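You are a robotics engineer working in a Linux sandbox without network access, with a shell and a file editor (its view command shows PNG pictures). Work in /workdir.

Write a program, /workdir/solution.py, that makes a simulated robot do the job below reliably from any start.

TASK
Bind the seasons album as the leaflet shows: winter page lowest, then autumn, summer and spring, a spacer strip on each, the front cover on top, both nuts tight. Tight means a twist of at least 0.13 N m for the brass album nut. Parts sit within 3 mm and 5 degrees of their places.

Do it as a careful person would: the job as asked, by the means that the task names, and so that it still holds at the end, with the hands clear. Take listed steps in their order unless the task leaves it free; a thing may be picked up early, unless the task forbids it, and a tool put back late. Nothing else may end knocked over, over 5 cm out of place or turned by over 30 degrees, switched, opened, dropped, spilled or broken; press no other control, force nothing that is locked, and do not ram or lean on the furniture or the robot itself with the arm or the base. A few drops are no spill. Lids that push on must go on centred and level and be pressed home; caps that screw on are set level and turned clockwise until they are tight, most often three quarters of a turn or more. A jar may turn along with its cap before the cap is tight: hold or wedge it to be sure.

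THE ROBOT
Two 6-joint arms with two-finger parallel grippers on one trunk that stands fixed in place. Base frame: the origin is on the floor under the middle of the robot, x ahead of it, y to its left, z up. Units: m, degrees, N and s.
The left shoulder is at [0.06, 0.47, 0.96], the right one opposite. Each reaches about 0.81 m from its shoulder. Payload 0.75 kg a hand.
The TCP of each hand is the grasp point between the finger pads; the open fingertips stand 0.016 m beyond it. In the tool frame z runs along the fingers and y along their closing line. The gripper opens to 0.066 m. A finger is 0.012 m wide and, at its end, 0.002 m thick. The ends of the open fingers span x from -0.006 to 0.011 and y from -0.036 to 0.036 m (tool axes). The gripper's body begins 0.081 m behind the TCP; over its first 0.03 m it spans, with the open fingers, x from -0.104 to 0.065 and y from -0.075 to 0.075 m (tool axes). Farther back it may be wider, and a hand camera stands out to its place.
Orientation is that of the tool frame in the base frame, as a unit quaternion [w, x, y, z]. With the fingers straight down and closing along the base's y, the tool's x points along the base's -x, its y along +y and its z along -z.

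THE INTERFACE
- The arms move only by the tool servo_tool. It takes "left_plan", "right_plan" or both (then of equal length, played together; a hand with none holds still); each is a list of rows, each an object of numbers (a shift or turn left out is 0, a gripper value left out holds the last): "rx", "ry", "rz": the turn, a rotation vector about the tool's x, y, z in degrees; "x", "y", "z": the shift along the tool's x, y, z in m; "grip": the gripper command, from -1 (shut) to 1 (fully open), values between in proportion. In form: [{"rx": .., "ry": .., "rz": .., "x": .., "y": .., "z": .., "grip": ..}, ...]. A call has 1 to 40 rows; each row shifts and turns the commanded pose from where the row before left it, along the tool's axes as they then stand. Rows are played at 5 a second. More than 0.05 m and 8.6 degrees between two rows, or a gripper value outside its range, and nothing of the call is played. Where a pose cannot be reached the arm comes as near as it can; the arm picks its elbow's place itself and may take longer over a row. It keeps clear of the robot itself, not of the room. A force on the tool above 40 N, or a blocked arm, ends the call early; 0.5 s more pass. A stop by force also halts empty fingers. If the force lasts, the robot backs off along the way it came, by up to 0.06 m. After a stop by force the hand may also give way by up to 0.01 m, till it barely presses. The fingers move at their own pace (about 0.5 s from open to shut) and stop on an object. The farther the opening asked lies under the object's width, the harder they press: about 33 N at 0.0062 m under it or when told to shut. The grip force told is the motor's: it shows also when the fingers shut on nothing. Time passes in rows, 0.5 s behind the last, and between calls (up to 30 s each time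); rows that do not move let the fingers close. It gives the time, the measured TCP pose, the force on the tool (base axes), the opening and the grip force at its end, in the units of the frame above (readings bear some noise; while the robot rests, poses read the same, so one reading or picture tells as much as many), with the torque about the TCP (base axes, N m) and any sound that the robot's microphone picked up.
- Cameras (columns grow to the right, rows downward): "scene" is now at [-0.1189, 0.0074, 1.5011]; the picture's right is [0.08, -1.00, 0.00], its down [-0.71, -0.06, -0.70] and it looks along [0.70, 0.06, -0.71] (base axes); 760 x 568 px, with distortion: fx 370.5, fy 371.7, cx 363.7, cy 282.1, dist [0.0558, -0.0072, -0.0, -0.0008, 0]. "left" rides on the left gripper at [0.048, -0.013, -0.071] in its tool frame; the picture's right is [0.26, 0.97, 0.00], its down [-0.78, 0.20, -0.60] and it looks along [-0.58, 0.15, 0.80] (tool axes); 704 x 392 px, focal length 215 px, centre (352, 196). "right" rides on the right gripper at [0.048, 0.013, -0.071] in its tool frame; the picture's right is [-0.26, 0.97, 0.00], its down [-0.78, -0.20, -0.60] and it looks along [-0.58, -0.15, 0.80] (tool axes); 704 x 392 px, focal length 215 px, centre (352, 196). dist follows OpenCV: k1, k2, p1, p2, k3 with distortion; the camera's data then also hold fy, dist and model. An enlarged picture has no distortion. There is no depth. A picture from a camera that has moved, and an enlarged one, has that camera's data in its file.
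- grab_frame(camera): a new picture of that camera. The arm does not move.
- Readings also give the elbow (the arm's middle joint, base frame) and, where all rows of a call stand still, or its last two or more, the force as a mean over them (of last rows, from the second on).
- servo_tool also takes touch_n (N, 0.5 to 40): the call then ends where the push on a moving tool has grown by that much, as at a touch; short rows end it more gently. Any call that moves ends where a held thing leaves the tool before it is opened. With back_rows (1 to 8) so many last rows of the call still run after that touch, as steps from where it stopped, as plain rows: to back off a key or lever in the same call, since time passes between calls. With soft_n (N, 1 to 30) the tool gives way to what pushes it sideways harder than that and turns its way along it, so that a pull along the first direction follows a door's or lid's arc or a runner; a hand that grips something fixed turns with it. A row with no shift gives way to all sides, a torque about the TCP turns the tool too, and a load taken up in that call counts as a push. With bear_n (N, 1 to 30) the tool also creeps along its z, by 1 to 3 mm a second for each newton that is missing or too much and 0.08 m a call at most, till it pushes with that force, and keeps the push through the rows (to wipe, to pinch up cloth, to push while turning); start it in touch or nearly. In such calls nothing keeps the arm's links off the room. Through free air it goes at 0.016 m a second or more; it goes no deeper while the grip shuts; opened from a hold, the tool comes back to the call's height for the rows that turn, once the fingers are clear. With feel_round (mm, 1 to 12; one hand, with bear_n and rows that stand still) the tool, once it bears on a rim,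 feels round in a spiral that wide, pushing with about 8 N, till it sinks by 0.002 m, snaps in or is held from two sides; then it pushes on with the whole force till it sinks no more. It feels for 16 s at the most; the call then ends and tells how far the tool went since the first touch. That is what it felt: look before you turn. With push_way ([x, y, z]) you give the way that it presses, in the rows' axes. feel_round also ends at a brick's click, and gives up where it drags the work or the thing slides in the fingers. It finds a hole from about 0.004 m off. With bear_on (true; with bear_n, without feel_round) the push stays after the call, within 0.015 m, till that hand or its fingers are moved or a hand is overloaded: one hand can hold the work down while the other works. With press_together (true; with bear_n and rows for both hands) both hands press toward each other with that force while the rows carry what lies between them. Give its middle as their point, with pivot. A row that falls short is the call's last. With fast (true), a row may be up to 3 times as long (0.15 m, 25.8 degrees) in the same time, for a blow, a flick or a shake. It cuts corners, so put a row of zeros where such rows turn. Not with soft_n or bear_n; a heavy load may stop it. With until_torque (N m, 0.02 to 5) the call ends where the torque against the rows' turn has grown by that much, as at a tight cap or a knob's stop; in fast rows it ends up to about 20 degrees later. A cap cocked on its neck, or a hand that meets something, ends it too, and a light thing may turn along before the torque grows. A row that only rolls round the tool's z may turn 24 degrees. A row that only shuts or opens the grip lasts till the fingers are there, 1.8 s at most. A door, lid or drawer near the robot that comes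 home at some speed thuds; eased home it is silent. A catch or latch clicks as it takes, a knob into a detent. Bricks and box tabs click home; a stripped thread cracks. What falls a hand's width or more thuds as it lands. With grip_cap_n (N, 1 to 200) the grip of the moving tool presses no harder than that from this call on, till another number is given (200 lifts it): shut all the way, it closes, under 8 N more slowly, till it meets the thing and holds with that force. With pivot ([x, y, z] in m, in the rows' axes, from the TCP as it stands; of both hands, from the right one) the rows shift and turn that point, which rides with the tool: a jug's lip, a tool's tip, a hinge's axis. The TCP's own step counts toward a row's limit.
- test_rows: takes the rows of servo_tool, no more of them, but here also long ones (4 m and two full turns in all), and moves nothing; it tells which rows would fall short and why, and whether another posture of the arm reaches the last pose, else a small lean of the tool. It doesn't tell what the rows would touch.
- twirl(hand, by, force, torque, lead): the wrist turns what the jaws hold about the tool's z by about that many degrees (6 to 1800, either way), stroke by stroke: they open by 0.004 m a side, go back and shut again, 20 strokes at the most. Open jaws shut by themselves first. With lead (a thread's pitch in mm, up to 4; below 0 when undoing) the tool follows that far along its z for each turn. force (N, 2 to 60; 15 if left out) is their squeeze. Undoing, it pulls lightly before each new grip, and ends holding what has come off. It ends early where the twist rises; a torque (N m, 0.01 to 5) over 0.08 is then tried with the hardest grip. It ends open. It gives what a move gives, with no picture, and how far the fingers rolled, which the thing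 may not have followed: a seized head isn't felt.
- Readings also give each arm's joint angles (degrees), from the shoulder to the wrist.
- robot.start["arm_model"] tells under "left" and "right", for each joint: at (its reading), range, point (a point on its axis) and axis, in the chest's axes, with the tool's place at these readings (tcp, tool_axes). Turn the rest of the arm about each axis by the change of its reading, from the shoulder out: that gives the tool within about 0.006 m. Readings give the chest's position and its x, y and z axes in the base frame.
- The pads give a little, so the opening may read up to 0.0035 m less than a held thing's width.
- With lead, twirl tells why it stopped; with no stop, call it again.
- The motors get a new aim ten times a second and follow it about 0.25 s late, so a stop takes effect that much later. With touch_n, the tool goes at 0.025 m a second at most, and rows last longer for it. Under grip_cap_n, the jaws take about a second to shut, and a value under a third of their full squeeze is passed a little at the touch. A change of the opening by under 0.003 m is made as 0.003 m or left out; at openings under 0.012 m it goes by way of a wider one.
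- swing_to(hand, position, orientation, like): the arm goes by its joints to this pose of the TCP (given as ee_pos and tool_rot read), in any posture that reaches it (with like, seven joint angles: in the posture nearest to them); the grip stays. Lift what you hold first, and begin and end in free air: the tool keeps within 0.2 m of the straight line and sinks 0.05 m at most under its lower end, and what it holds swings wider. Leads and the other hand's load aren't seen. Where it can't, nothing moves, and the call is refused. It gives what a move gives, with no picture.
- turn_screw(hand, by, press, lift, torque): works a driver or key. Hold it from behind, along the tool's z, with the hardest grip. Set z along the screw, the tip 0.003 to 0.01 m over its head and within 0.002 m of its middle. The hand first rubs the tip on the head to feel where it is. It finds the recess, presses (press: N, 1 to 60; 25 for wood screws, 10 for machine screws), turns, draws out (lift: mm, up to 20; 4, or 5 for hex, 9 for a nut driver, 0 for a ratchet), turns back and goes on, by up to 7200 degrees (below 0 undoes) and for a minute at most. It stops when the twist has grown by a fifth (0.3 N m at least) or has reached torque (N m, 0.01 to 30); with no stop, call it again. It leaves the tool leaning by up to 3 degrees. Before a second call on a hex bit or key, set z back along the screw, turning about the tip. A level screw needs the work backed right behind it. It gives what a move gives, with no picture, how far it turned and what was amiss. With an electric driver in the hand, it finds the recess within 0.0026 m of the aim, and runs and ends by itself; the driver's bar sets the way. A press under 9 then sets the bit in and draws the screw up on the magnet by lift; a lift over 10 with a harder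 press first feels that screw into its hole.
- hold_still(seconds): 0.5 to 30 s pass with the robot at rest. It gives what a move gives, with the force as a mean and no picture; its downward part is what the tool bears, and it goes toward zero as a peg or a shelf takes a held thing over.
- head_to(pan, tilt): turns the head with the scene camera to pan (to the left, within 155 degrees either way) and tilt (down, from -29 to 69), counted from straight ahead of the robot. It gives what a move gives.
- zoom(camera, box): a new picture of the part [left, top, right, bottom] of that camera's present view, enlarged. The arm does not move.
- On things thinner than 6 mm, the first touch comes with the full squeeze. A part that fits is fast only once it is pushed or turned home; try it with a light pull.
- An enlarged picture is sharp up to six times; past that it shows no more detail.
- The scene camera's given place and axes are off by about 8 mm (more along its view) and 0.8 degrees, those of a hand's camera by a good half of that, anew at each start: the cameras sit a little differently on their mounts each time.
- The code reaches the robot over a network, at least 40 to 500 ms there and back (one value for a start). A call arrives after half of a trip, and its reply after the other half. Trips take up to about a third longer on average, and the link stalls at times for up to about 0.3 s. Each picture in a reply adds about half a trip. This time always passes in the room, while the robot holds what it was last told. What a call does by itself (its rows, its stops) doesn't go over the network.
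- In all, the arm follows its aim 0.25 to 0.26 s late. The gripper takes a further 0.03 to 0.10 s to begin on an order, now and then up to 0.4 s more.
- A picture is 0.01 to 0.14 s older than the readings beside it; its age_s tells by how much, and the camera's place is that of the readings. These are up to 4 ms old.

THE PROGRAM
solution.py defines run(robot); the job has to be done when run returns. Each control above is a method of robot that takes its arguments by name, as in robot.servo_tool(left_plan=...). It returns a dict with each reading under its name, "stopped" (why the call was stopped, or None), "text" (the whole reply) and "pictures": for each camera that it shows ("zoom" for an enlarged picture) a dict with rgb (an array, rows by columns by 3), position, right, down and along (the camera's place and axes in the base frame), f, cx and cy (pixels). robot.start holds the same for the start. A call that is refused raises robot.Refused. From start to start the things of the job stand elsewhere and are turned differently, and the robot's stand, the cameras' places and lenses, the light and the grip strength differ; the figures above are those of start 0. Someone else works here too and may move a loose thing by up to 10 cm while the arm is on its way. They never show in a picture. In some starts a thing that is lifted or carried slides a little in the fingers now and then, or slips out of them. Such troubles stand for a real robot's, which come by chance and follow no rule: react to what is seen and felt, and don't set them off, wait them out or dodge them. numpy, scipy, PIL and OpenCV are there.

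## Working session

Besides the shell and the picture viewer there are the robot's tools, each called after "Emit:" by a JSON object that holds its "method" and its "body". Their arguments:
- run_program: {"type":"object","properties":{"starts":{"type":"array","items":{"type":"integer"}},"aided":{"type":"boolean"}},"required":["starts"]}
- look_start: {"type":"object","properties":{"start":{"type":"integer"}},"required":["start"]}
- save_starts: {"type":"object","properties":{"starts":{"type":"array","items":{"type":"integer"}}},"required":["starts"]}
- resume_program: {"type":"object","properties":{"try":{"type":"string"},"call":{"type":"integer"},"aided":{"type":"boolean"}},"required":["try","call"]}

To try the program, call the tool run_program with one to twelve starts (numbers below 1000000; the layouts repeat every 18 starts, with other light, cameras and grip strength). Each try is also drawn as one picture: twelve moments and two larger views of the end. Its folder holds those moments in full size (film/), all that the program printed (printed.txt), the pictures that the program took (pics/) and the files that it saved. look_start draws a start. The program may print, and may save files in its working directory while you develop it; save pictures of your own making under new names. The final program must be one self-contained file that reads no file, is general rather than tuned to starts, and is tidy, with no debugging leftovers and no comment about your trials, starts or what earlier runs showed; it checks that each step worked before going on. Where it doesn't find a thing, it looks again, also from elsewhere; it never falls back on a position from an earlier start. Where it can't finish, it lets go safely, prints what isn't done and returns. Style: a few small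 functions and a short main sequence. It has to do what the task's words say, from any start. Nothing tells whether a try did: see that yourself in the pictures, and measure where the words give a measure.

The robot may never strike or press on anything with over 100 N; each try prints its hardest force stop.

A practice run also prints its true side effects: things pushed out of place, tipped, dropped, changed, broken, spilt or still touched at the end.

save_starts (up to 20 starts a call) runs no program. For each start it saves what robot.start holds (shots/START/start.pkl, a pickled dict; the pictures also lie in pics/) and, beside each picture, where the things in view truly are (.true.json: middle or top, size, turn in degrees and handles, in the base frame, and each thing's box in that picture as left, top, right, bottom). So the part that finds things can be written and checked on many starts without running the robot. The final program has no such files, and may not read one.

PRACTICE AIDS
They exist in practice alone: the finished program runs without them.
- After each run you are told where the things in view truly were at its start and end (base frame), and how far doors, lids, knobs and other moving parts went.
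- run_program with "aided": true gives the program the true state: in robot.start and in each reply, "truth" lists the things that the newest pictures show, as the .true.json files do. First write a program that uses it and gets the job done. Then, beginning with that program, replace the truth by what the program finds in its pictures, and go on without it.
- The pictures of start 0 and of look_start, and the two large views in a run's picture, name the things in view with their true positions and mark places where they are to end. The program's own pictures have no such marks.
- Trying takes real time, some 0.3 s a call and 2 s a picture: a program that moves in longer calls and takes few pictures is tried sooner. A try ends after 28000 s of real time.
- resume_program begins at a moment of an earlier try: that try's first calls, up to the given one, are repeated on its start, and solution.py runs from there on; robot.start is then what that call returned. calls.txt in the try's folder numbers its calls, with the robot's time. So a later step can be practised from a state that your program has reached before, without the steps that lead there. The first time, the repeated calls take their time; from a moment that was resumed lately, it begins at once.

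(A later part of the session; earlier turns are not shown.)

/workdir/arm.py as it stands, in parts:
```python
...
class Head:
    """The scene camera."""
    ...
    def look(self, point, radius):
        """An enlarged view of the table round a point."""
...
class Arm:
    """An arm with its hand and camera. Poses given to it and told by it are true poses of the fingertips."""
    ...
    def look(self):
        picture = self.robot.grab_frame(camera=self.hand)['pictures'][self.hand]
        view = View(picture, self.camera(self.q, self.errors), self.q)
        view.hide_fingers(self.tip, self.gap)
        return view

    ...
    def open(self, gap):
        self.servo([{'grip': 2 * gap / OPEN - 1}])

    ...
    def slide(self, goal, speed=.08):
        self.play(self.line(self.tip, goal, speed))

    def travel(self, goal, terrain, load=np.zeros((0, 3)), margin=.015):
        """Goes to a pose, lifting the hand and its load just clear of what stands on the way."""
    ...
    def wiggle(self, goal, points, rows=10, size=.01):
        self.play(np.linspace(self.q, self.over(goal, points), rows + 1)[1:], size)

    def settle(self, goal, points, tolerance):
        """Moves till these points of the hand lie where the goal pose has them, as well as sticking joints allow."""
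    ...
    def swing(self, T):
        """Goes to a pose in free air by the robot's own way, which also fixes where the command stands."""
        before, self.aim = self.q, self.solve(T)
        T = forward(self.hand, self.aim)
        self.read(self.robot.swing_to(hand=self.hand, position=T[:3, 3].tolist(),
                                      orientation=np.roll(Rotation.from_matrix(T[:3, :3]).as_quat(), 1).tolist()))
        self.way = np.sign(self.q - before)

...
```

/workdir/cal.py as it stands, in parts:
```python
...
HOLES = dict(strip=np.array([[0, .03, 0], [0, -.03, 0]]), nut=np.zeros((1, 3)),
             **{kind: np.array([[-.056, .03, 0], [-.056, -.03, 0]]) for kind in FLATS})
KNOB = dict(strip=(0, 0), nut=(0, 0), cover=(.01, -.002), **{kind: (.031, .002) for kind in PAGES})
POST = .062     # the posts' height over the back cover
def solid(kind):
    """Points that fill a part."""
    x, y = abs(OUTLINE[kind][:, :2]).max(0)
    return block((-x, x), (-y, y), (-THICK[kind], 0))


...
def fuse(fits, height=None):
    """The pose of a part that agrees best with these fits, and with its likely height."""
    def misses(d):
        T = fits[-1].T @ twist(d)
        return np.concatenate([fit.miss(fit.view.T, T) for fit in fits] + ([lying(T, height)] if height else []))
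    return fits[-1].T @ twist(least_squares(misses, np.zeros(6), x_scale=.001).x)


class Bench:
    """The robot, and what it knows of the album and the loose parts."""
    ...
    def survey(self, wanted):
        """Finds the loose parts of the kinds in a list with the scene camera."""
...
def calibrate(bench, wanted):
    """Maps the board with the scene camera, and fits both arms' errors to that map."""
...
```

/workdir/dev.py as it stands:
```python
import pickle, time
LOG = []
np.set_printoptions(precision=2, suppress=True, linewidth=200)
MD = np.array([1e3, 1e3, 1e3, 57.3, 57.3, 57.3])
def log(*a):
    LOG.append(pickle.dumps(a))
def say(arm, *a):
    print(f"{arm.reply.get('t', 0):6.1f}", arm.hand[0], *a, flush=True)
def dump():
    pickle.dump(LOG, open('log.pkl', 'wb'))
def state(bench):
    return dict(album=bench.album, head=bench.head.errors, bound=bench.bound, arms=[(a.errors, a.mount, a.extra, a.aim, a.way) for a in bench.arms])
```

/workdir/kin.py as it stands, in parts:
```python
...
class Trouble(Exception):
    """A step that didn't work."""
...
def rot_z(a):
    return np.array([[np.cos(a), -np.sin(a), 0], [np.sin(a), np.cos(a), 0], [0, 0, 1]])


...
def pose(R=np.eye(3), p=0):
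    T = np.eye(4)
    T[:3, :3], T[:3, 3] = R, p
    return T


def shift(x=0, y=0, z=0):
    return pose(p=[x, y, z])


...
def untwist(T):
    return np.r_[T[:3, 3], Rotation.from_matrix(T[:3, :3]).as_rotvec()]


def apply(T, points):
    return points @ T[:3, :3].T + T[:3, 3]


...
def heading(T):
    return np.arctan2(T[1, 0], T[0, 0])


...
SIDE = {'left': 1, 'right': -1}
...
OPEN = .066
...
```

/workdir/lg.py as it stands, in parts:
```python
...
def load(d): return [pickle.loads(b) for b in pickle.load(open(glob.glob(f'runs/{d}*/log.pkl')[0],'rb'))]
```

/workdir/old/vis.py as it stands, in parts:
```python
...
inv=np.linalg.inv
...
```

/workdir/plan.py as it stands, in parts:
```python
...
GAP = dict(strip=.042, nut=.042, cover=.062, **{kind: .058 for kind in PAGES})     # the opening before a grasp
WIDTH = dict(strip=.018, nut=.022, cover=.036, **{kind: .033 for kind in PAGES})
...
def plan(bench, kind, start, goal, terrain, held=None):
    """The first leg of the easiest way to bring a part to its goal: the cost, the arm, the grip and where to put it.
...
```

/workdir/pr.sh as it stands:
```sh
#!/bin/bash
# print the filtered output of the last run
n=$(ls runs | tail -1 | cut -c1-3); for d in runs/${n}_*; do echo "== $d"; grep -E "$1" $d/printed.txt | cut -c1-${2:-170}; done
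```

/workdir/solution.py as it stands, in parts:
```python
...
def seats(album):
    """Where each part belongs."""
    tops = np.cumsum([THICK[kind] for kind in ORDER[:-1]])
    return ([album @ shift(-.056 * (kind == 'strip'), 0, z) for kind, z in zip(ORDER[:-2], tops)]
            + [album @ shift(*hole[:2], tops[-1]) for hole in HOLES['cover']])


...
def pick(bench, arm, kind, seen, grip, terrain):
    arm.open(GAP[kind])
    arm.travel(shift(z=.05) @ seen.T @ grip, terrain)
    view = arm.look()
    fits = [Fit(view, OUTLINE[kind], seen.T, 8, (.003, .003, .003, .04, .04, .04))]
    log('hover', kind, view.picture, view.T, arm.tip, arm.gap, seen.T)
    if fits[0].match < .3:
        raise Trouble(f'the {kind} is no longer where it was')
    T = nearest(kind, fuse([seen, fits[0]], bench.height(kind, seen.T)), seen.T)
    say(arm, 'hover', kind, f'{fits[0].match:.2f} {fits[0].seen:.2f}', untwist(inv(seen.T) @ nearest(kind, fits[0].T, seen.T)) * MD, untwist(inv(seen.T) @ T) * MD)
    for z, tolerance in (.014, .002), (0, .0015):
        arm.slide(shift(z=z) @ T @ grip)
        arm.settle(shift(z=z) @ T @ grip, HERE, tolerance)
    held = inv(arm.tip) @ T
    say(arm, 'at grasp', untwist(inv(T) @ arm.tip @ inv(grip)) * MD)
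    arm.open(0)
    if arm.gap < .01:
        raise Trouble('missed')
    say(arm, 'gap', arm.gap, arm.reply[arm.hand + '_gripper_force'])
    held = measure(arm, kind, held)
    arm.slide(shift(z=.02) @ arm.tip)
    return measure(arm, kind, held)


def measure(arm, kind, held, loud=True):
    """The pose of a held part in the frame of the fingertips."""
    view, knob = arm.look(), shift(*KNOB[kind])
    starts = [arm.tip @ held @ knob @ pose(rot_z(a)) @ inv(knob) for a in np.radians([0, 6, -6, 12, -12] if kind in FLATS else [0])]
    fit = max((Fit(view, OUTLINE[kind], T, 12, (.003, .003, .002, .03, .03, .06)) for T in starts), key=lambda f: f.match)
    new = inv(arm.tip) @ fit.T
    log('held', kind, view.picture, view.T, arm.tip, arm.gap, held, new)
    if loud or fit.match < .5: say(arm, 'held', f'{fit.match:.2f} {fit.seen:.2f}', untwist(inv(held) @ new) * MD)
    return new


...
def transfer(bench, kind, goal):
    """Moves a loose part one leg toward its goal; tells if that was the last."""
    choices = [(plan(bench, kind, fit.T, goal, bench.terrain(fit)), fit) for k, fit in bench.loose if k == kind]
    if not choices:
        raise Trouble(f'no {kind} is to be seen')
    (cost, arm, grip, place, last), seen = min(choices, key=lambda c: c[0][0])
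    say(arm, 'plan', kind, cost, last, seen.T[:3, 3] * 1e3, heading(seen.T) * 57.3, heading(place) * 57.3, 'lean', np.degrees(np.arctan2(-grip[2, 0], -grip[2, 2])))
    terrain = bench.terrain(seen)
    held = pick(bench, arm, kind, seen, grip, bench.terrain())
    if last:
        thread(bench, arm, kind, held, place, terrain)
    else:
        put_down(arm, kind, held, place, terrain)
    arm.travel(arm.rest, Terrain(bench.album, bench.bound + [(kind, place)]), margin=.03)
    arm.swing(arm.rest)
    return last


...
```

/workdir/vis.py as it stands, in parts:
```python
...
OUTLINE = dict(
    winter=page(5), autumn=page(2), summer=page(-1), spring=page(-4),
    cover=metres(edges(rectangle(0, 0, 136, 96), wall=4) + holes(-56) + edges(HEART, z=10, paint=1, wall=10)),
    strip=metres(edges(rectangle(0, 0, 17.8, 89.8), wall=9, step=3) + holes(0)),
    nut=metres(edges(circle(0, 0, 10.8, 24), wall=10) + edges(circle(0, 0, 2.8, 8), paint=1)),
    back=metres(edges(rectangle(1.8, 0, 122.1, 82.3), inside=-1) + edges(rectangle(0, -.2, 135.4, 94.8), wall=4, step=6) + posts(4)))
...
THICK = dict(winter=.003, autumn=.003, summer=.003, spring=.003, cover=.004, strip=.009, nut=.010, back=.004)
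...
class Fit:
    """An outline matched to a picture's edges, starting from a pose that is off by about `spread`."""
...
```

```bash
cd /workdir && cat >> dev.py <<'E'
class Counted:
    def __init__(self, robot): self.__dict__.update(robot=robot, n=0, t=0)
    def __getattr__(self, name):
        a = getattr(self.robot, name)
        if name in ('start', 'Refused'): return a
        def call(**kw):
            self.n += 1
            r = a(**kw); self.t = r.get('t', self.t)
            return r
        return call
def save(bench, k):
    R = bench.head.robot
    d = dict(k=k, album=bench.album, bound=bench.bound, head={a: b for a, b in vars(bench.head).items() if a != 'robot'},
             arms=[{a: b for a, b in vars(arm).items() if a != 'robot'} for arm in bench.arms])
    pickle.dump(d, open(f'state{k}_{R.n}.pkl', 'wb'))
def restore(robot, path):
    d = pickle.load(open(path, 'rb'))
    bench = Bench.__new__(Bench); bench.head = Head.__new__(Head); bench.arms = [Arm.__new__(Arm) for _ in SIDE]
    for o, v in zip([bench.head] + bench.arms, [d['head']] + d['arms']): vars(o).update(v, robot=robot)
    bench.album, bench.bound, bench.loose = d['album'], d['bound'], []
    return bench, d['k']
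E
sed -i "s/    print(f\"{arm.reply.get('t', 0):6.1f}\", arm.hand\[0\], \*a, flush=True)/    print(f'{arm.robot.t:4.0f}s #{arm.robot.n}', arm.hand[0], *a, file=OUT, flush=True)/; s/^LOG = \[\]/LOG = []; OUT = open('say.txt', 'w')/" dev.py
sed -i 's#\$d/printed.txt#$d/say.txt#' pr.sh
cat > job.py <<'E'
from plan import *
# ---------------------------------------------------------------- the steps

ORDER = ['winter', 'strip', 'autumn', 'strip', 'summer', 'strip', 'spring', 'strip', 'cover', 'nut', 'nut']


def seats(album):
    """Where each part belongs."""
    tops = np.cumsum([THICK[kind] for kind in ORDER[:-1]])
    return ([album @ shift(-.056 * (kind == 'strip'), 0, z) for kind, z in zip(ORDER[:-2], tops)]
            + [album @ shift(*hole[:2], tops[-1]) for hole in HOLES['cover']])


def sighted(arm, kind, T):
    """The fit of a part that the hand's camera finds close to a pose."""
    view, knob = arm.look(), shift(*KNOB[kind])
    for turns in [0], [5, -5, 10, -10, 15, -15]:
        fit = max((Fit(view, OUTLINE[kind], T @ knob @ pose(rot_z(a)) @ inv(knob), 10, (.003, .003, .002, .04, .04, .05))
                   for a in np.radians(turns)), key=lambda fit: fit.match)
        if fit.match > .5:
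            break
    log('sight', kind, view.picture, view.T, arm.tip, arm.gap, T, fit.T, fit.match)
    say(arm, 'sight', kind, f'{fit.match:.2f} {fit.seen:.2f}', untwist(inv(T) @ fit.T) * MD)
    if fit.match < .3:
        raise Trouble(f'the {kind} is not where it should be')
    return fit


def grasp(bench, arm, kind, seen, grip):
    """Shuts the fingers on a part; gives the pose that it should have in their frame."""
    arm.open(GAP[kind])
    arm.travel(shift(z=.05) @ seen.T @ grip, bench.terrain())
    T = fuse([seen, sighted(arm, kind, seen.T)], bench.height(kind, seen.T))
    for z, tolerance in (.014, .002), (0, .0015):
        arm.slide(shift(z=z) @ T @ grip)
        arm.settle(shift(z=z) @ T @ grip, np.zeros((1, 3)), tolerance)
    say(arm, 'at grasp', untwist(inv(T) @ arm.tip @ inv(grip)) * MD)
    held = inv(arm.tip) @ T
    arm.open(0)
    say(arm, 'gap', arm.gap, arm.reply[arm.hand + '_gripper_force'])
    if abs(arm.gap - WIDTH[kind]) > .008:
        raise Trouble(f'the fingers missed the {kind}')
    arm.slide(shift(z=.012) @ arm.tip)
    return measure(arm, kind, held)


def measure(arm, kind, held):
    """The pose of a held part in the frame of the fingertips."""
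    return inv(arm.tip) @ sighted(arm, kind, arm.tip @ held).T


def put_down(arm, kind, held, goal, terrain):
    arm.travel(shift(z=.01) @ goal @ inv(held), terrain, apply(held, solid(kind)))
    arm.slide(shift(z=-.001) @ goal @ inv(held), .04)
    arm.settle(shift(z=-.0005) @ goal @ inv(held), np.zeros((1, 3)), .002)
    say(arm, 'put', untwist(inv(goal) @ arm.tip @ held) * MD)


def thread(bench, arm, kind, held, goal, terrain):
    """Lowers a held part over the posts in short, wiggling stages, levelling it anew after each."""
    entry = bench.album[2, 3] + POST + THICK[kind] - goal[2, 3]
    arm.travel(shift(z=entry + .012) @ goal @ inv(held), terrain, apply(held, solid(kind)), .01)
    held = measure(arm, kind, held)
    arm.slide(shift(z=entry + .004) @ goal @ inv(held))
    arm.settle(shift(z=entry + .003) @ goal @ inv(held), apply(held, HOLES[kind]), .001)
    height, stalls = entry + .002, 0
    while height > .0012 and stalls < 9:
        aside = .0012 * (stalls > 1) * rot_z(2.4 * stalls)[:2, 0]
        step = .005 if height > entry - .006 else .008
        arm.wiggle(shift(*aside, max(height - step, -.0015)) @ goal @ inv(held), apply(held, HOLES[kind]), 12)
        held = measure(arm, kind, held)
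        before, height = height, (apply(arm.tip @ held, HOLES[kind])[:, 2] - goal[2, 3]).mean()
        stalls += before - height < .0015
        say(arm, 'stage', (apply(inv(goal) @ arm.tip @ held, HOLES[kind]) - HOLES[kind]).ravel() * 1e3, 'stalls', stalls)
        if height < .004 and before - height < .001:
            break


def withdraw(bench, arm, terrain):
    """Lets go, and takes the hand out of the scene camera's way."""
    arm.open(min(OPEN, max(arm.gap, .018) + .012))
    arm.slide(shift(z=.025) @ arm.tip)
    arm.travel(arm.rest, terrain, margin=.03)
    arm.swing(arm.rest)


def transfer(bench, kind, goal):
    """Moves a loose part one leg toward its goal."""
    choices = [(plan(bench, kind, fit.T, goal, bench.terrain(fit)), fit) for k, fit in bench.loose if k == kind]
    if not choices:
        raise Trouble(f'no {kind} is to be seen')
    (cost, arm, grip, place, last), seen = min(choices, key=lambda c: c[0][0])
    if not np.isfinite(cost):
        raise Trouble(f'no hand can bring the {kind} to the posts')
    say(arm, 'plan', kind, f'{cost:.1f}', last, seen.T[:3, 3] * 1e3, f'yaw {heading(seen.T) * 57.3:.0f} {heading(place) * 57.3:.0f} lean {np.degrees(np.arctan2(-grip[2, 0], -grip[2, 2])):.0f} az {np.degrees(np.arctan2(-grip[0, 1], grip[1, 1])):.0f}')
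    terrain = bench.terrain(seen)
    try:
        held = grasp(bench, arm, kind, seen, grip)
        if last:
            thread(bench, arm, kind, held, place, terrain)
        else:
            put_down(arm, kind, held, place, terrain)
    finally:
        withdraw(bench, arm, terrain)
    return last


def seated(bench, kind, goal):
    view = bench.head.look(apply(bench.album, np.array([0, 0, .03])), .1)
    fit = Fit(view, OUTLINE[kind], goal, 10, (.003, .003, .0002, .003, .003, .03))
    say(bench.arms[0], 'seated', kind, f'{fit.match:.2f}', untwist(inv(goal) @ fit.T) * MD)
    return fit.match > .35 and norm((fit.T - goal)[:3, 3]) < .003


def bind(bench, wanted, goal):
    """Brings the first of the wanted parts to its goal, trying anew as things go wrong."""
    kind = wanted[0]
    for _ in range(8):
        bench.survey(wanted)
        try:
            if not transfer(bench, kind, goal):
                continue
        except Trouble as trouble:
            print(f'Once more: {trouble}.')
            say(bench.arms[0], 'TROUBLE', trouble)
        if seated(bench, kind, goal):
            return bench.bound.append((kind, goal))
    raise Trouble(f'the {kind} could not be put on')


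def run(robot):
    robot = Counted(robot)
    bench = Bench(robot)
    try:
        calibrate(bench, ORDER)
        log('state', state(bench))
        for k, goal in enumerate(seats(bench.album)[:9]):
            save(bench, k)
            bind(bench, ORDER[k:], goal)
        save(bench, 9)
    except Trouble as trouble:
        print(f'Not finished: {trouble}.')
    finally:
        dump()
E
./mk.sh kin.py dev.py vis.py arm.py cal.py plan.py job.py
```

```text
976 solution.py
```

Emit:
{"method": "run_program", "body": {"starts": [0,4,5,10]}}

```text
start 0: the program ran to its end; ended at 761 s after 399 calls; force stops 0; side effects: none; picture: runs/015_start0/film.png
truly, at the start (base frame, m): winter page middle [0.494, 0.385, 0.763], turned -90.0 degrees; spacer strip middle [0.606, -0.085, 0.753], turned -90.0 degrees; autumn page middle [0.606, 0.22, 0.763], turned -90.0 degrees; spacer strip middle [0.606, -0.14, 0.753], turned -90.0 degrees; summer page middle [0.606, 0.385, 0.763], turned -90.0 degrees; spacer strip middle [0.606, -0.195, 0.753], turned -90.0 degrees; spring page middle [0.494, -0.12, 0.763], turned -90.0 degrees; spacer strip middle [0.606, -0.25, 0.753], turned -90.0 degrees; album front cover middle [0.477, 0.161, 0.763], turned 97.0 degrees; brass album nut middle [0.504, -0.24, 0.754], turned -90.0 degrees; brass album nut middle [0.492, -0.288, 0.754], turned 77.0 degrees; album board middle [0.546, 0.05, 0.748], turned -90.0 degrees; album back cover middle [0.606, 0.05, 0.782], turned -90.0 degrees
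truly, at the end (base frame, m): winter page middle [0.606, 0.05, 0.759], turned -90.0 degrees; spacer strip middle [0.606, -0.085, 0.753], turned -90.0 degrees; autumn page middle [0.606, 0.05, 0.771], turned -90.0 degrees; spacer strip middle [0.606, 0.106, 0.784], turned -89.0 degrees; summer page middle [0.606, 0.05, 0.782], turned -90.0 degrees; spacer strip middle [0.606, 0.106, 0.772], turned -90.0 degrees; spring page middle [0.608, 0.05, 0.807], turned -95.0 degrees; spacer strip middle [0.606, 0.106, 0.76], turned -90.0 degrees; album front cover middle [0.477, 0.161, 0.763], turned 97.0 degrees; brass album nut middle [0.504, -0.24, 0.754], turned -90.0 degrees; brass album nut middle [0.492, -0.288, 0.754], turned 77.0 degrees; half-made scrapbook page middle [0.54, -0.645, 0.74], its own corners [[0.456, -0.58, 0.74], [0.475, -0.729, 0.74], [0.624, -0.71, 0.74], [0.605, -0.561, 0.74]], 100% lying open; card offcut middle [0.475, 0.74, 0.741], turned -125.0 degrees
Once more: the spring is not where it should be.
Once more: no hand can bring the spring to the posts.
Once more: no hand can bring the spring to the posts.
Once more: no hand can bring the spring to the posts.
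Once more: no hand can bring the spring to the posts.
Once more: no hand can bring the spring to the posts.
Once more: no hand can bring the spring to the posts.
Not finished: the spring could not be put on.

start 4: the program ran to its end; ended at 414 s after 270 calls; force stops 0; side effects: none; picture: runs/015_start4/film.png
truly, at the start (base frame, m): winter page middle [0.444, 0.285, 0.763], turned -90.0 degrees; spacer strip middle [0.556, -0.185, 0.753], turned -90.0 degrees; autumn page middle [0.556, 0.12, 0.763], turned -90.0 degrees; spacer strip middle [0.556, -0.24, 0.753], turned -90.0 degrees; summer page middle [0.556, 0.285, 0.763], turned -90.0 degrees; spacer strip middle [0.556, -0.295, 0.753], turned -90.0 degrees; spring page middle [0.444, -0.22, 0.763], turned -90.0 degrees; spacer strip middle [0.556, -0.35, 0.753], turned -90.0 degrees; album front cover middle [0.444, 0.12, 0.764], turned -90.0 degrees; brass album nut middle [0.436, -0.344, 0.754], turned 14.0 degrees; brass album nut middle [0.454, -0.4, 0.754], turned -90.0 degrees; album board middle [0.496, -0.05, 0.748], turned -90.0 degrees; album back cover middle [0.556, -0.05, 0.782], turned -90.0 degrees; album leaflet middle [0.724, 0.01, 0.876], turned -90.0 degrees; ink pad middle [0.72, 0.37, 0.748], turned -90.0 degrees; craft mat middle [0.72, -0.03, 0.741], turned -90.0 degrees
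truly, at the end (base frame, m): winter page middle [0.556, -0.05, 0.762], turned -91.0 degrees; spacer strip middle [0.556, -0.186, 0.753], turned -90.0 degrees; autumn page middle [0.555, -0.05, 0.794], turned -88.0 degrees; spacer strip middle [0.557, 0.005, 0.764], turned 90.0 degrees; summer page middle [0.557, 0.284, 0.763], turned -90.0 degrees; spacer strip middle [0.556, -0.296, 0.753], turned -90.0 degrees; spring page middle [0.444, -0.221, 0.763], turned -90.0 degrees; spacer strip middle [0.556, -0.351, 0.753], turned -90.0 degrees; album front cover middle [0.444, 0.119, 0.764], turned -90.0 degrees; brass album nut middle [0.436, -0.345, 0.754], turned 14.0 degrees; brass album nut middle [0.454, -0.401, 0.754], turned -90.0 degrees; card offcut middle [0.425, 0.64, 0.741], turned -125.0 degrees; glitter jar middle [0.52, 0.66, 0.768], turned -80.0 degrees; glue bottle middle [0.6, 0.65, 0.8], turned -110.0 degrees; chipboard tag middle [0.644, -0.52, 0.8], turned -90.0 degrees; half-made scrapbook page middle [0.49, -0.745, 0.74], its own corners [[0.406, -0.68, 0.74], [0.424, -0.829, 0.74], [0.573, -0.811, 0.74], [0.555, -0.662, 0.74]], 100% lying open
Once more: no autumn is to be seen.
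Once more: no autumn is to be seen.
Once more: no autumn is to be seen.
Once more: no autumn is to be seen.
Once more: no autumn is to be seen.
Once more: no autumn is to be seen.
Not finished: the autumn could not be put on.

start 5: the program ran to its end; ended at 599 s after 384 calls; force stops 0; side effects: none; picture: runs/015_start5/film.png
truly, at the start (base frame, m): winter page middle [0.394, 0.485, 0.763], turned -90.0 degrees; spacer strip middle [0.506, 0.015, 0.753], turned -90.0 degrees; autumn page middle [0.506, 0.32, 0.763], turned -90.0 degrees; spacer strip middle [0.506, -0.04, 0.753], turned -90.0 degrees; summer page middle [0.506, 0.485, 0.763], turned -90.0 degrees; spacer strip middle [0.506, -0.095, 0.753], turned -90.0 degrees; spring page middle [0.394, -0.02, 0.763], turned -90.0 degrees; spacer strip middle [0.506, -0.15, 0.753], turned -90.0 degrees; album front cover middle [0.394, 0.32, 0.764], turned -90.0 degrees; brass album nut middle [0.404, -0.14, 0.754], turned -90.0 degrees; brass album nut middle [0.407, -0.177, 0.754], turned -90.0 degrees; album board middle [0.446, 0.15, 0.748], turned -90.0 degrees; album back cover middle [0.506, 0.15, 0.782], turned -90.0 degrees; word stamp middle [0.62, -0.08, 0.777], turned -90.0 degrees; word stamp middle [0.62, -0.18, 0.777], turned -90.0 degrees; ink pad middle [0.67, 0.57, 0.748], turned -90.0 degrees
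truly, at the end (base frame, m): winter page middle [0.506, 0.15, 0.759], turned -90.0 degrees; spacer strip middle [0.506, 0.206, 0.76], turned -90.0 degrees; autumn page middle [0.506, 0.15, 0.771], turned -90.0 degrees; spacer strip middle [0.506, -0.04, 0.753], turned -90.0 degrees; summer page middle [0.505, 0.15, 0.782], turned -91.0 degrees; spacer strip middle [0.506, 0.205, 0.784], turned -90.0 degrees; spring page middle [0.506, 0.15, 0.794], turned -90.0 degrees; spacer strip middle [0.506, 0.206, 0.772], turned -90.0 degrees; album front cover middle [0.394, 0.32, 0.764], turned -90.0 degrees; brass album nut middle [0.404, -0.14, 0.754], turned -90.0 degrees; brass album nut middle [0.407, -0.177, 0.754], turned -90.0 degrees; half-made scrapbook page middle [0.44, -0.545, 0.74], its own corners [[0.356, -0.48, 0.74], [0.374, -0.629, 0.74], [0.523, -0.611, 0.74], [0.505, -0.462, 0.74]], 100% lying open; flat card middle [0.609, -0.49, 0.8], turned 0.0 degrees; flat card middle [0.631, -0.49, 0.8], turned 0.0 degrees; flat card middle [0.647, -0.49, 0.8], turned 180.0 degrees; chipboard tag middle [0.594, -0.32, 0.8], turned -90.0 degrees
Once more: no hand can bring the strip to the posts.
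Once more: no hand can bring the strip to the posts.
Once more: no hand can bring the strip to the posts.
Once more: no hand can bring the strip to the posts.
Once more: no hand can bring the strip to the posts.
Once more: no hand can bring the strip to the posts.
Once more: no hand can bring the strip to the posts.
Once more: no hand can bring the strip to the posts.
Once more: no hand can bring the strip to the posts.
Once more: no hand can bring the strip to the posts.
Once more: no hand can bring the strip to the posts.
Not finished: the strip could not be put on.

start 10: the program ran to its end; ended at 644 s after 400 calls; force stops 0; side effects: none; picture: runs/015_start10/film.png
truly, at the start (base frame, m): winter page middle [0.294, 0.285, 0.763], turned -90.0 degrees; spacer strip middle [0.406, -0.185, 0.753], turned -90.0 degrees; autumn page middle [0.406, 0.12, 0.763], turned -90.0 degrees; spacer strip middle [0.406, -0.24, 0.753], turned -90.0 degrees; summer page middle [0.406, 0.285, 0.763], turned -90.0 degrees; spacer strip middle [0.406, -0.295, 0.753], turned -90.0 degrees; spring page middle [0.294, -0.22, 0.763], turned -90.0 degrees; spacer strip middle [0.406, -0.35, 0.753], turned -90.0 degrees; album front cover middle [0.294, 0.12, 0.764], turned -90.0 degrees; brass album nut middle [0.304, -0.34, 0.754], turned -90.0 degrees; brass album nut middle [0.304, -0.4, 0.754], turned -90.0 degrees; album board middle [0.346, -0.05, 0.748], turned -90.0 degrees; album back cover middle [0.406, -0.05, 0.782], turned -90.0 degrees; album leaflet middle [0.574, 0.01, 0.876], turned -90.0 degrees; word stamp middle [0.52, -0.28, 0.777], turned -90.0 degrees; craft mat middle [0.57, -0.03, 0.741], turned -90.0 degrees
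truly, at the end (base frame, m): winter page middle [0.407, -0.05, 0.759], turned -90.0 degrees; spacer strip middle [0.407, 0.006, 0.76], turned -90.0 degrees; autumn page middle [0.407, -0.05, 0.771], turned -90.0 degrees; spacer strip middle [0.406, 0.006, 0.772], turned -90.0 degrees; summer page middle [0.407, -0.05, 0.782], turned -90.0 degrees; spacer strip middle [0.406, 0.006, 0.784], turned -90.0 degrees; spring page middle [0.407, -0.05, 0.794], turned -90.0 degrees; spacer strip middle [0.407, 0.006, 0.796], turned -90.0 degrees; album front cover middle [0.406, -0.049, 0.807], turned -90.0 degrees; brass album nut middle [0.304, -0.34, 0.754], turned -90.0 degrees; brass album nut middle [0.304, -0.4, 0.754], turned -90.0 degrees; chipboard tag middle [0.495, -0.52, 0.8], turned -90.0 degrees; chipboard tag middle [0.517, -0.52, 0.8], turned -90.0 degrees; glitter jar middle [0.37, 0.66, 0.768], turned -80.0 degrees; glue bottle middle [0.45, 0.65, 0.8], turned -110.0 degrees; card offcut middle [0.275, 0.64, 0.741], turned -125.0 degrees
Once more: the left arm was stopped: stopped in row 4 (left hand): the held thing left the tool; the commanded pose is now the measured one.
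```

```bash
cd /workdir && ls && wc -l *.py && cat kin.py vis.py
```

```text
__pycache__
an1.py
an2.py
an3.py
an4.py
arm.py
body.py
cal.py
cal1.pkl
cal3.pkl
cal8.pkl
dbg.py
dev.py
e2.py
exp.py
job.py
kin.py
lg.py
mk.sh
mont.py
o0.txt
o1.txt
old
p1.py
p2.py
p3.py
pics
plan.py
pr.sh
q1.py
q2.py
q3.py
q4.py
rect.py
runs
see.py
shots
solution.py
start0
t1.py
t2.py
t3.py
t4.py
t5.py
t6.py
t7.py
t8.py
t9.py
v
vis.py
    10 an1.py
    45 an2.py
    28 an3.py
    20 an4.py
   178 arm.py
    40 body.py
   195 cal.py
     9 dbg.py
    33 dev.py
    15 e2.py
    36 exp.py
   144 job.py
   125 kin.py
     4 lg.py
    10 mont.py
    33 p1.py
    21 p2.py
    11 p3.py
    81 plan.py
     9 q1.py
    10 q2.py
     5 q3.py
    16 q4.py
    30 rect.py
    55 see.py
   976 solution.py
    14 t1.py
    42 t2.py
    13 t3.py
    26 t4.py
    73 t5.py
    17 t6.py
    26 t7.py
    17 t8.py
    26 t9.py
   225 vis.py
  2618 total
"""Binds the seasons album with two soft, loosely calibrated arms.

The scene camera maps the parts, and each arm is calibrated against that map through its own camera.
Every part is then picked, measured in the fingers, lined up over the posts and lowered.
Lengths are in metres and angles in radians, unless a name or comment says otherwise.
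"""
import cv2
import numpy as np
from numpy.linalg import inv, norm
from scipy.optimize import least_squares
from scipy.spatial.transform import Rotation


class Trouble(Exception):
    """A step that didn't work."""


# ---------------------------------------------------------------- poses

def rot_z(a):
    return np.array([[np.cos(a), -np.sin(a), 0], [np.sin(a), np.cos(a), 0], [0, 0, 1]])


def rot_y(a):
    return np.array([[np.cos(a), 0, np.sin(a)], [0, 1, 0], [-np.sin(a), 0, np.cos(a)]])


def pose(R=np.eye(3), p=0):
    T = np.eye(4)
    T[:3, :3], T[:3, 3] = R, p
    return T


def shift(x=0, y=0, z=0):
    return pose(p=[x, y, z])


def twist(d):
    return pose(cv2.Rodrigues(np.array(d[3:], float))[0], d[:3])


def untwist(T):
    return np.r_[T[:3, 3], Rotation.from_matrix(T[:3, :3]).as_rotvec()]


def apply(T, points):
    return points @ T[:3, :3].T + T[:3, 3]


def unit(v):
    return v / (norm(v, axis=-1, keepdims=True) + 1e-12)


def heading(T):
    return np.arctan2(T[1, 0], T[0, 0])


def levelled(T):
    return pose(rot_z(heading(T)), T[:3, 3])


def pointing(azimuth, lean):
    """A hand whose fingers point down, leaning out toward an azimuth with its camera behind."""
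    return rot_z(azimuth) @ rot_y(np.pi - lean)


# ---------------------------------------------------------------- the arms' geometry

SIDE = {'left': 1, 'right': -1}
LINKS = np.array([[0, 0, 0], [.05955, 0, .3], [0, 0, 0], [0, 0, .3], [0, 0, 0], [0, 0, .2]])
TIP = shift(.0025, 0, .016)     # the point between the fingers' ends, from the TCP
OPEN = .066


def shoulder(hand):
    return np.array([.06, .47 * SIDE[hand], .96])


def chain(hand, q):
    """The TCP's pose, and each joint's place and axis."""
    R, p, places, axes = np.eye(3), shoulder(hand), [], []
    for k, (angle, link) in enumerate(zip(q, LINKS)):
        bends = k in (1, 2, 4)
        places.append(p)
        axes.append(R[:, 1 if bends else 2])
        R = R @ (rot_y(angle) if bends else rot_z(angle))
        p = p + R @ link
    return pose(R, p), np.array(places), np.array(axes)


def forward(hand, q):
    return chain(hand, q)[0]


def inverse(hand, T):
    """Joint angles for a TCP pose; beyond its reach the arm is stretched out."""
    wrist = T[:3, 3] - LINKS[5, 2] * T[:3, 2] - shoulder(hand)
    upper, fore, crank = norm(LINKS[1]), LINKS[3, 2], np.arctan2(LINKS[1, 0], LINKS[1, 2])
    yaw = np.arctan2(wrist[1], wrist[0])
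    bend = np.arccos(np.clip((wrist @ wrist - upper ** 2 - fore ** 2) / (2 * upper * fore), -1, 1))
    lift = np.arctan2(norm(wrist[:2]), wrist[2]) - np.arctan2(fore * np.sin(bend), upper + fore * np.cos(bend))
    M = (rot_z(yaw) @ rot_y(lift + bend)).T @ T[:3, :3]
    return np.array([yaw, lift - crank, bend + crank, np.arctan2(M[1, 2], M[0, 2]),
                     np.arccos(np.clip(M[2, 2], -1, 1)), np.arctan2(M[2, 1], -M[2, 0])])


def weight_torque(hand, q):
    """What the arm's own weight asks of each joint, roughly (N m)."""
    T, places, axes = chain(hand, q)
    masses = np.array([.8, .7, .7]) * (np.array([1, 2, 5]) >= np.arange(6)[:, None])
    centres = np.array([places[1:3].mean(0), places[3:5].mean(0), apply(T, np.array([-.01, 0, -.12]))])
    moment = masses @ centres - masses.sum(1)[:, None] * places
    return 9.8 * (moment[:, 0] * axes[:, 1] - moment[:, 1] * axes[:, 0])


def true_tip(hand, q, errors):
    """Where the fingertips truly are, given the joints' offsets and sag and the shoulder's shift."""
    q = q + errors[:6] + errors[6:12] * weight_torque(hand, q)
    return shift(*errors[12:15]) @ forward(hand, q) @ TIP


def read_pose(reply, hand):
    return pose(Rotation.from_quat(np.roll(reply[hand + '_tool_rot'], -1)).as_matrix(), reply[hand + '_ee_pos'])


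from kin import *
# ---------------------------------------------------------------- the parts' outlines
# An outline has a row for each bit of edge, in the part's frame (origin: the middle of its top face):
# place (0:3), tangent (3:6), the way to its paint (6:9), which paint (9), the depth of the side wall
# that shows below it (10) and, for the flanks of a round rod, the signed radius (11).

def rectangle(x, y, width, height, degrees=0):
    corners = np.array([[-1, -1], [1, -1], [1, 1], [-1, 1]]) * [width / 2, height / 2]
    return corners @ rot_z(np.radians(degrees))[:2, :2].T + [x, y]


def circle(x, y, radius, sides=14):
    a = np.arange(sides) * 2 * np.pi / sides
    return np.c_[np.cos(a), np.sin(a)] * radius / np.cos(np.pi / sides) + [x, y]


def edges(corners, z=0, paint=0, inside=1, wall=0, step=4):
    """The edge round an anticlockwise polygon, in mm."""
    rows = []
    for a, b in zip(np.array(corners), np.roll(corners, -1, 0)):
        count, (tx, ty) = max(1, round(norm(b - a) / step)), unit(b - a)
        rows += [[*(a + (b - a) * (k + .5) / count), z, tx, ty, 0, -ty * inside, tx * inside, 0, paint, wall, 0]
                 for k in range(count)]
    return rows


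def holes(x):
    return edges(circle(x, 30, 3.3), inside=-1) + edges(circle(x, -30, 3.3), inside=-1)


def posts(lowest):
    return [[-56, y, z, 0, 0, 1, 0, 0, 0, 1, 0, r] for y in (-30, 30) for z in range(lowest, 59, 2) for r in (-2.9, 2.9)]


def metres(rows):
    return np.array(rows, float) / [1000, 1000, 1000, 1, 1, 1, 1, 1, 1, 1, 1000, 1000]


def page(photo_turn):
    return metres(edges(rectangle(0, 0, 129.6, 89.8), wall=3) + holes(-56)
                  + [[-44.3, y, 0, 0, 1, 0, -1, 0, 0, 0, 0, 0] for y in range(-40, 41, 5)]
                  + edges(rectangle(35.8, -32, 47, 14.7), paint=1)
                  + edges(rectangle(-16.3, 8.35, 47.9, 56.8, photo_turn), paint=1)
                  + edges(circle(31, 2, 5, 10), z=9, paint=1))


def fingers(gap):
    """The fingers' silhouettes as the hand's camera sees them, from the point between their ends."""
    rows = []
    for s in (1, -1):
        for x, way, inward in ((.0053, [.21, s * .41, -1], [-1, 0, 0]), (-.0053, [-.29, s * .07, -1], [0, s, 0])):
            rows += [[*(t * np.array(way) + [x, s * gap / 2, 0]), *unit(np.array(way)), *inward, s + 1, 0, 0]
                     for t in np.linspace(.002, .024, 12)]
        rows += [[x, s * gap / 2, 0, 1, 0, 0, 0, s, 0, s + 1, 0, 0] for x in np.linspace(-.004, .004, 8)]
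    return np.array(rows)


HEART = [(10, -25.6), (14, -18.5), (26.5, -7.5), (29.2, -1), (26.5, 6), (19.5, 8.4), (12.5, 5.5), (10, 1),
         (7.5, 5.5), (.5, 8.4), (-6.5, 6), (-9.2, -1), (-6.5, -7.5), (6, -18.5)]
OUTLINE = dict(
    winter=page(5), autumn=page(2), summer=page(-1), spring=page(-4),
    cover=metres(edges(rectangle(0, 0, 136, 96), wall=4) + holes(-56) + edges(HEART, z=10, paint=1, wall=10)),
    strip=metres(edges(rectangle(0, 0, 17.8, 89.8), wall=9, step=3) + holes(0)),
    nut=metres(edges(circle(0, 0, 10.8, 24), wall=10) + edges(circle(0, 0, 2.8, 8), paint=1)),
    back=metres(edges(rectangle(1.8, 0, 122.1, 82.3), inside=-1) + edges(rectangle(0, -.2, 135.4, 94.8), wall=4, step=6) + posts(4)))
COLOUR = dict(winter=(52, 6, -42), autumn=(68, 16, 48), summer=(85, -11, 58), spring=(61, -35, 27),   # Lab
              cover=(27, 30, 11), strip=(50, 9, 28), nut=(30, 9, 28), back=(27, 30, 11))
THICK = dict(winter=.003, autumn=.003, summer=.003, spring=.003, cover=.004, strip=.009, nut=.010, back=.004)
PAGES = ('winter', 'autumn', 'summer', 'spring')
FLATS = PAGES + ('cover',)
REST = .008     # the bars that pages and cover are laid out on


# ---------------------------------------------------------------- seeing

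def camera_pose(picture):
    u, _, v = np.linalg.svd(np.c_[picture['right'], picture['down'], picture['along']])
    return pose(u @ v, picture['position'])


class View:
    """A picture, the pose of the camera that took it, and the reading which that pose comes from."""

    def __init__(self, picture, T, reading=None):
        self.picture, self.T, self.reading = picture, T, reading
        self.rgb = picture['rgb'].astype('f4') / 255
        self.lab = cv2.cvtColor(cv2.GaussianBlur(self.rgb, (0, 0), .8), cv2.COLOR_RGB2Lab)

    def project(self, points):
        p, local = self.picture, apply(inv(self.T), points)
        x = local[..., :2] / np.maximum(local[..., 2:], 1e-3)
        if 'dist' in p:
            k1, k2, p1, p2, k3 = p['dist']
            r = (x * x).sum(-1, keepdims=True)
            x = x * (1 + k1 * r + k2 * r ** 2 + k3 * r ** 3) + 2 * x * (x @ [p2, p1])[..., None] + r * [p2, p1]
        return x * [p['f'], p.get('fy', p['f'])] + [p['cx'] - .5, p['cy'] - .5]

    def at(self, pixels):
        return cv2.remap(self.lab, pixels.astype('f4'), None, cv2.INTER_LINEAR, borderValue=(np.nan,) * 3)

    def hide(self, points):
        """Blanks what lies behind these points' hull."""
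        hull = cv2.convexHull(np.clip(self.project(points), -9000, 9000).astype('i4'))
        self.lab[cv2.fillConvexPoly(np.zeros(self.lab.shape[:2], 'u1'), hull, 1) > 0] = np.nan

    def hide_fingers(self, tip, gap):
        for s in (1, -1):
            self.hide(apply(tip, np.array([[x * (.0065 + .3 * t), s * (gap / 2 - .001 + y * (.002 + .5 * t)), .001 - t]
                                           for t in (0, .055) for x in (-1, 1) for y in (0, 1)])))


def silhouette(view, outline, T):
    """An outline's points as seen from the camera, their pixels, and the picture's way to their paint."""
    points, tangent, inward = outline[:, :3].copy(), outline[:, 3:6], outline[:, 6:9]
    to_eye = apply(inv(T), view.T[:3, 3]) - points
    points[:, 2] -= outline[:, 10] * ((to_eye * inward).sum(1) < 0)
    flank = np.cross(tangent, to_eye)
    flank = unit(flank) * outline[:, 11:]
    points += flank
    pixels, ahead, within = (view.project(apply(T, points + 1e-4 * d)) for d in (0, tangent, inward - unit(flank)))
    normals = unit(ahead - pixels)[:, ::-1] * [1, -1]
    return points, pixels, normals * np.sign(((within - pixels) * normals).sum(1))[:, None]


def edge_candidates(view, paints, pixels, normals, reach):
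    """Offsets along each normal at which an edge lies, weighed by its strength and the paint beside it."""
    s = np.arange(-reach - 4, reach + 5)
    profile = view.at(pixels[:, None] + s[:, None] * normals[:, None]) * [.7, 1, 1]
    slope = norm(profile[:, 2:] - profile[:, :-2], axis=2)
    a, b, c = slope[:, 2:-4], slope[:, 3:-3], slope[:, 4:-2]
    offsets = s[4:-4] + .5 * (a - c) / np.minimum(a - 2 * b + c, -1e-6)
    weights = ((b > a) & (b >= c)) * b * b / (b * b + 16)
    beside = profile[:, 7:-1] * [.6, 1, 1]
    seen = np.isfinite(beside[:, reach, 0] + b[:, reach])
    for paint in np.unique(paints[seen]):
        mine = paints == paint
        weights[mine] /= 1 + ((beside[mine] - np.median(beside[mine & seen, reach], 0)) ** 2).sum(2) / 200
    return np.nan_to_num(offsets), np.nan_to_num(weights), seen


def lenient(misses):
    """Misses in standard deviations, shrunk so that a wild one doesn't rule a fit."""
    return misses / (1 + misses @ misses / 9) ** .35


class Fit:
    """An outline matched to a picture's edges, starting from a pose that is off by about `spread`."""

    def __init__(self, view, outline, start, reach=8, spread=(.01, .01, .01, .1, .1, .1)):
        T, prior = start, np.diag(1 / np.square(spread))
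        for reach in (reach, max(4, reach // 2), 3):
            points, pixels, normals = silhouette(view, outline, T)
            offsets, weights, seen = edge_candidates(view, outline[:, 9], pixels, normals, reach)
            J = np.stack([((view.project(apply(T @ twist(1e-5 * e), points)) - pixels) * normals).sum(1) / 1e-5
                          for e in np.eye(6)], 1)
            step, gone = np.zeros(6), untwist(inv(start) @ T)
            for blur in np.geomspace(reach * .6, max(.7, reach * .2), 8):
                pull = weights * np.exp(-.5 * ((offsets - (J @ step)[:, None]) / blur) ** 2)
                JW = J.T / (pull.sum(1) + .15) / max(blur, 1) ** 2
                info = JW * pull.sum(1) @ J
                step = np.linalg.solve(info + prior, JW @ (pull * offsets).sum(1) - prior @ gone)
            T = T @ twist(step)
        self.view, self.T, self.hits, self.seen = view, T, pull.max(1), seen.mean()
        self.match = self.hits.sum() / max(seen.sum(), .25 * len(seen))
        self.camera = inv(T) @ view.T
        ray = np.r_[self.camera[:3, 3], 0, 0, 0] * .003
        floor = np.diag(np.square([.00015, .00015, .00015, .003, .003, .002])) + np.outer(ray, ray)
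        self.root = np.linalg.cholesky(inv(inv(info + np.eye(6)) + floor)).T

    def miss(self, camera, T):
        """How badly these poses of the camera and the part agree with the picture."""
        D = self.camera @ inv(camera) @ T
        return lenient(self.root @ np.r_[D[:3, 3], D[2, 1], D[0, 2], D[1, 0]])


def find_fingers(view):
    """The open fingers in a hand camera's view whose pose is given from their ends."""
    outline = fingers(OPEN)
    _, pixels, normals = silhouette(view, outline, pose())
    starts = [pose(p=view.T[:3, :3] @ d * .001) for d in np.mgrid[-16:17, -16:17, -15:16:5].reshape(3, -1).T]
    pixels = np.array([view.project(apply(T, outline[:, :3])) for T in starts])
    darker = np.nan_to_num(view.at(pixels - 2 * normals) - view.at(pixels + 2 * normals))[..., 0]
    start = starts[np.clip(darker, -20, 20).sum(1).argmax()]
    return Fit(view, outline, start, 4, (.004, .004, .004, .01, .01, .01))


def colour_guesses(view, kind, near, reach, count):
    """The likeliest flat poses of a part round a point, by its colour, with their scores."""
    cell = .002
    steps = np.arange(-reach - .08, reach + .08, cell)
    grid = np.dstack([*np.meshgrid(steps, steps, indexing='ij'), np.zeros((len(steps),) * 2)]) + near
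    white = np.percentile(view.rgb.reshape(-1, 3), 95, 0).astype('f4')
    lab = cv2.cvtColor(np.clip(view.rgb / white * .86, 0, 1), cv2.COLOR_RGB2Lab)
    off = cv2.remap(lab, view.project(grid).astype('f4'), None, cv2.INTER_LINEAR) - COLOUR[kind]
    hue, chroma = unit(np.array(COLOUR[kind][1:])), norm(COLOUR[kind][1:])
    off = off @ np.array([[1 / 14, 0, 0], [0, *hue / (.3 * chroma)], [0, -hue[1] / 8, hue[0] / 8]]).T
    alike = cv2.blur(np.exp(-.5 * (off ** 2).sum(2)).astype('f4'), (2, 2))
    rim = OUTLINE[kind] if kind == 'back' else OUTLINE[kind][OUTLINE[kind][:, 10] > 0]
    rim = rim[rim[:, 9] == 0]
    turns, scores = np.radians(np.arange(0, 1 if kind == 'nut' else 180, 5)), []
    for turn in turns:
        kernel = np.zeros((101, 101), 'f4')
        for depth in (.0035, -.005):
            i = np.round((rim[:, :3] + depth * rim[:, 6:9]) @ rot_z(turn).T / cell).astype(int) + 50
            np.add.at(kernel, (i[:, 0], i[:, 1]), np.sign(depth) / len(rim))
        scores.append(cv2.filter2D(alike, -1, kernel, borderType=cv2.BORDER_CONSTANT))
    best, turn = np.max(scores, 0) * (abs(grid - near).max(2) < reach), turns[np.argmax(scores, 0)]
    for _ in range(count):
        i = np.unravel_index(best.argmax(), best.shape)
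        yield best[i], pose(rot_z(turn[i]), grid[i])
        best[norm(grid - grid[i], axis=2) < .02] = 0


def detect(view, kind, near, reach, count=1):
    """Fits of the parts of a kind that lie round a point, the best first."""
    found = []
    for score, T in colour_guesses(view, kind, near, reach, count + 2):
        if score > .2 and all(norm((T - f.T)[:2, 3]) > .02 for _, f in found):
            fit = max((Fit(view, OUTLINE[kind], T @ pose(rot_z(a)), 8, (.01, .01, .01, .08, .08, .1))
                       for a in (0, np.pi)), key=lambda f: f.match)
            if score * fit.match > (.12 if kind == 'back' else .21):
                found.append((score * fit.match, fit))
    return [fit for _, fit in sorted(found, key=lambda f: -f[0])[:count]]
```

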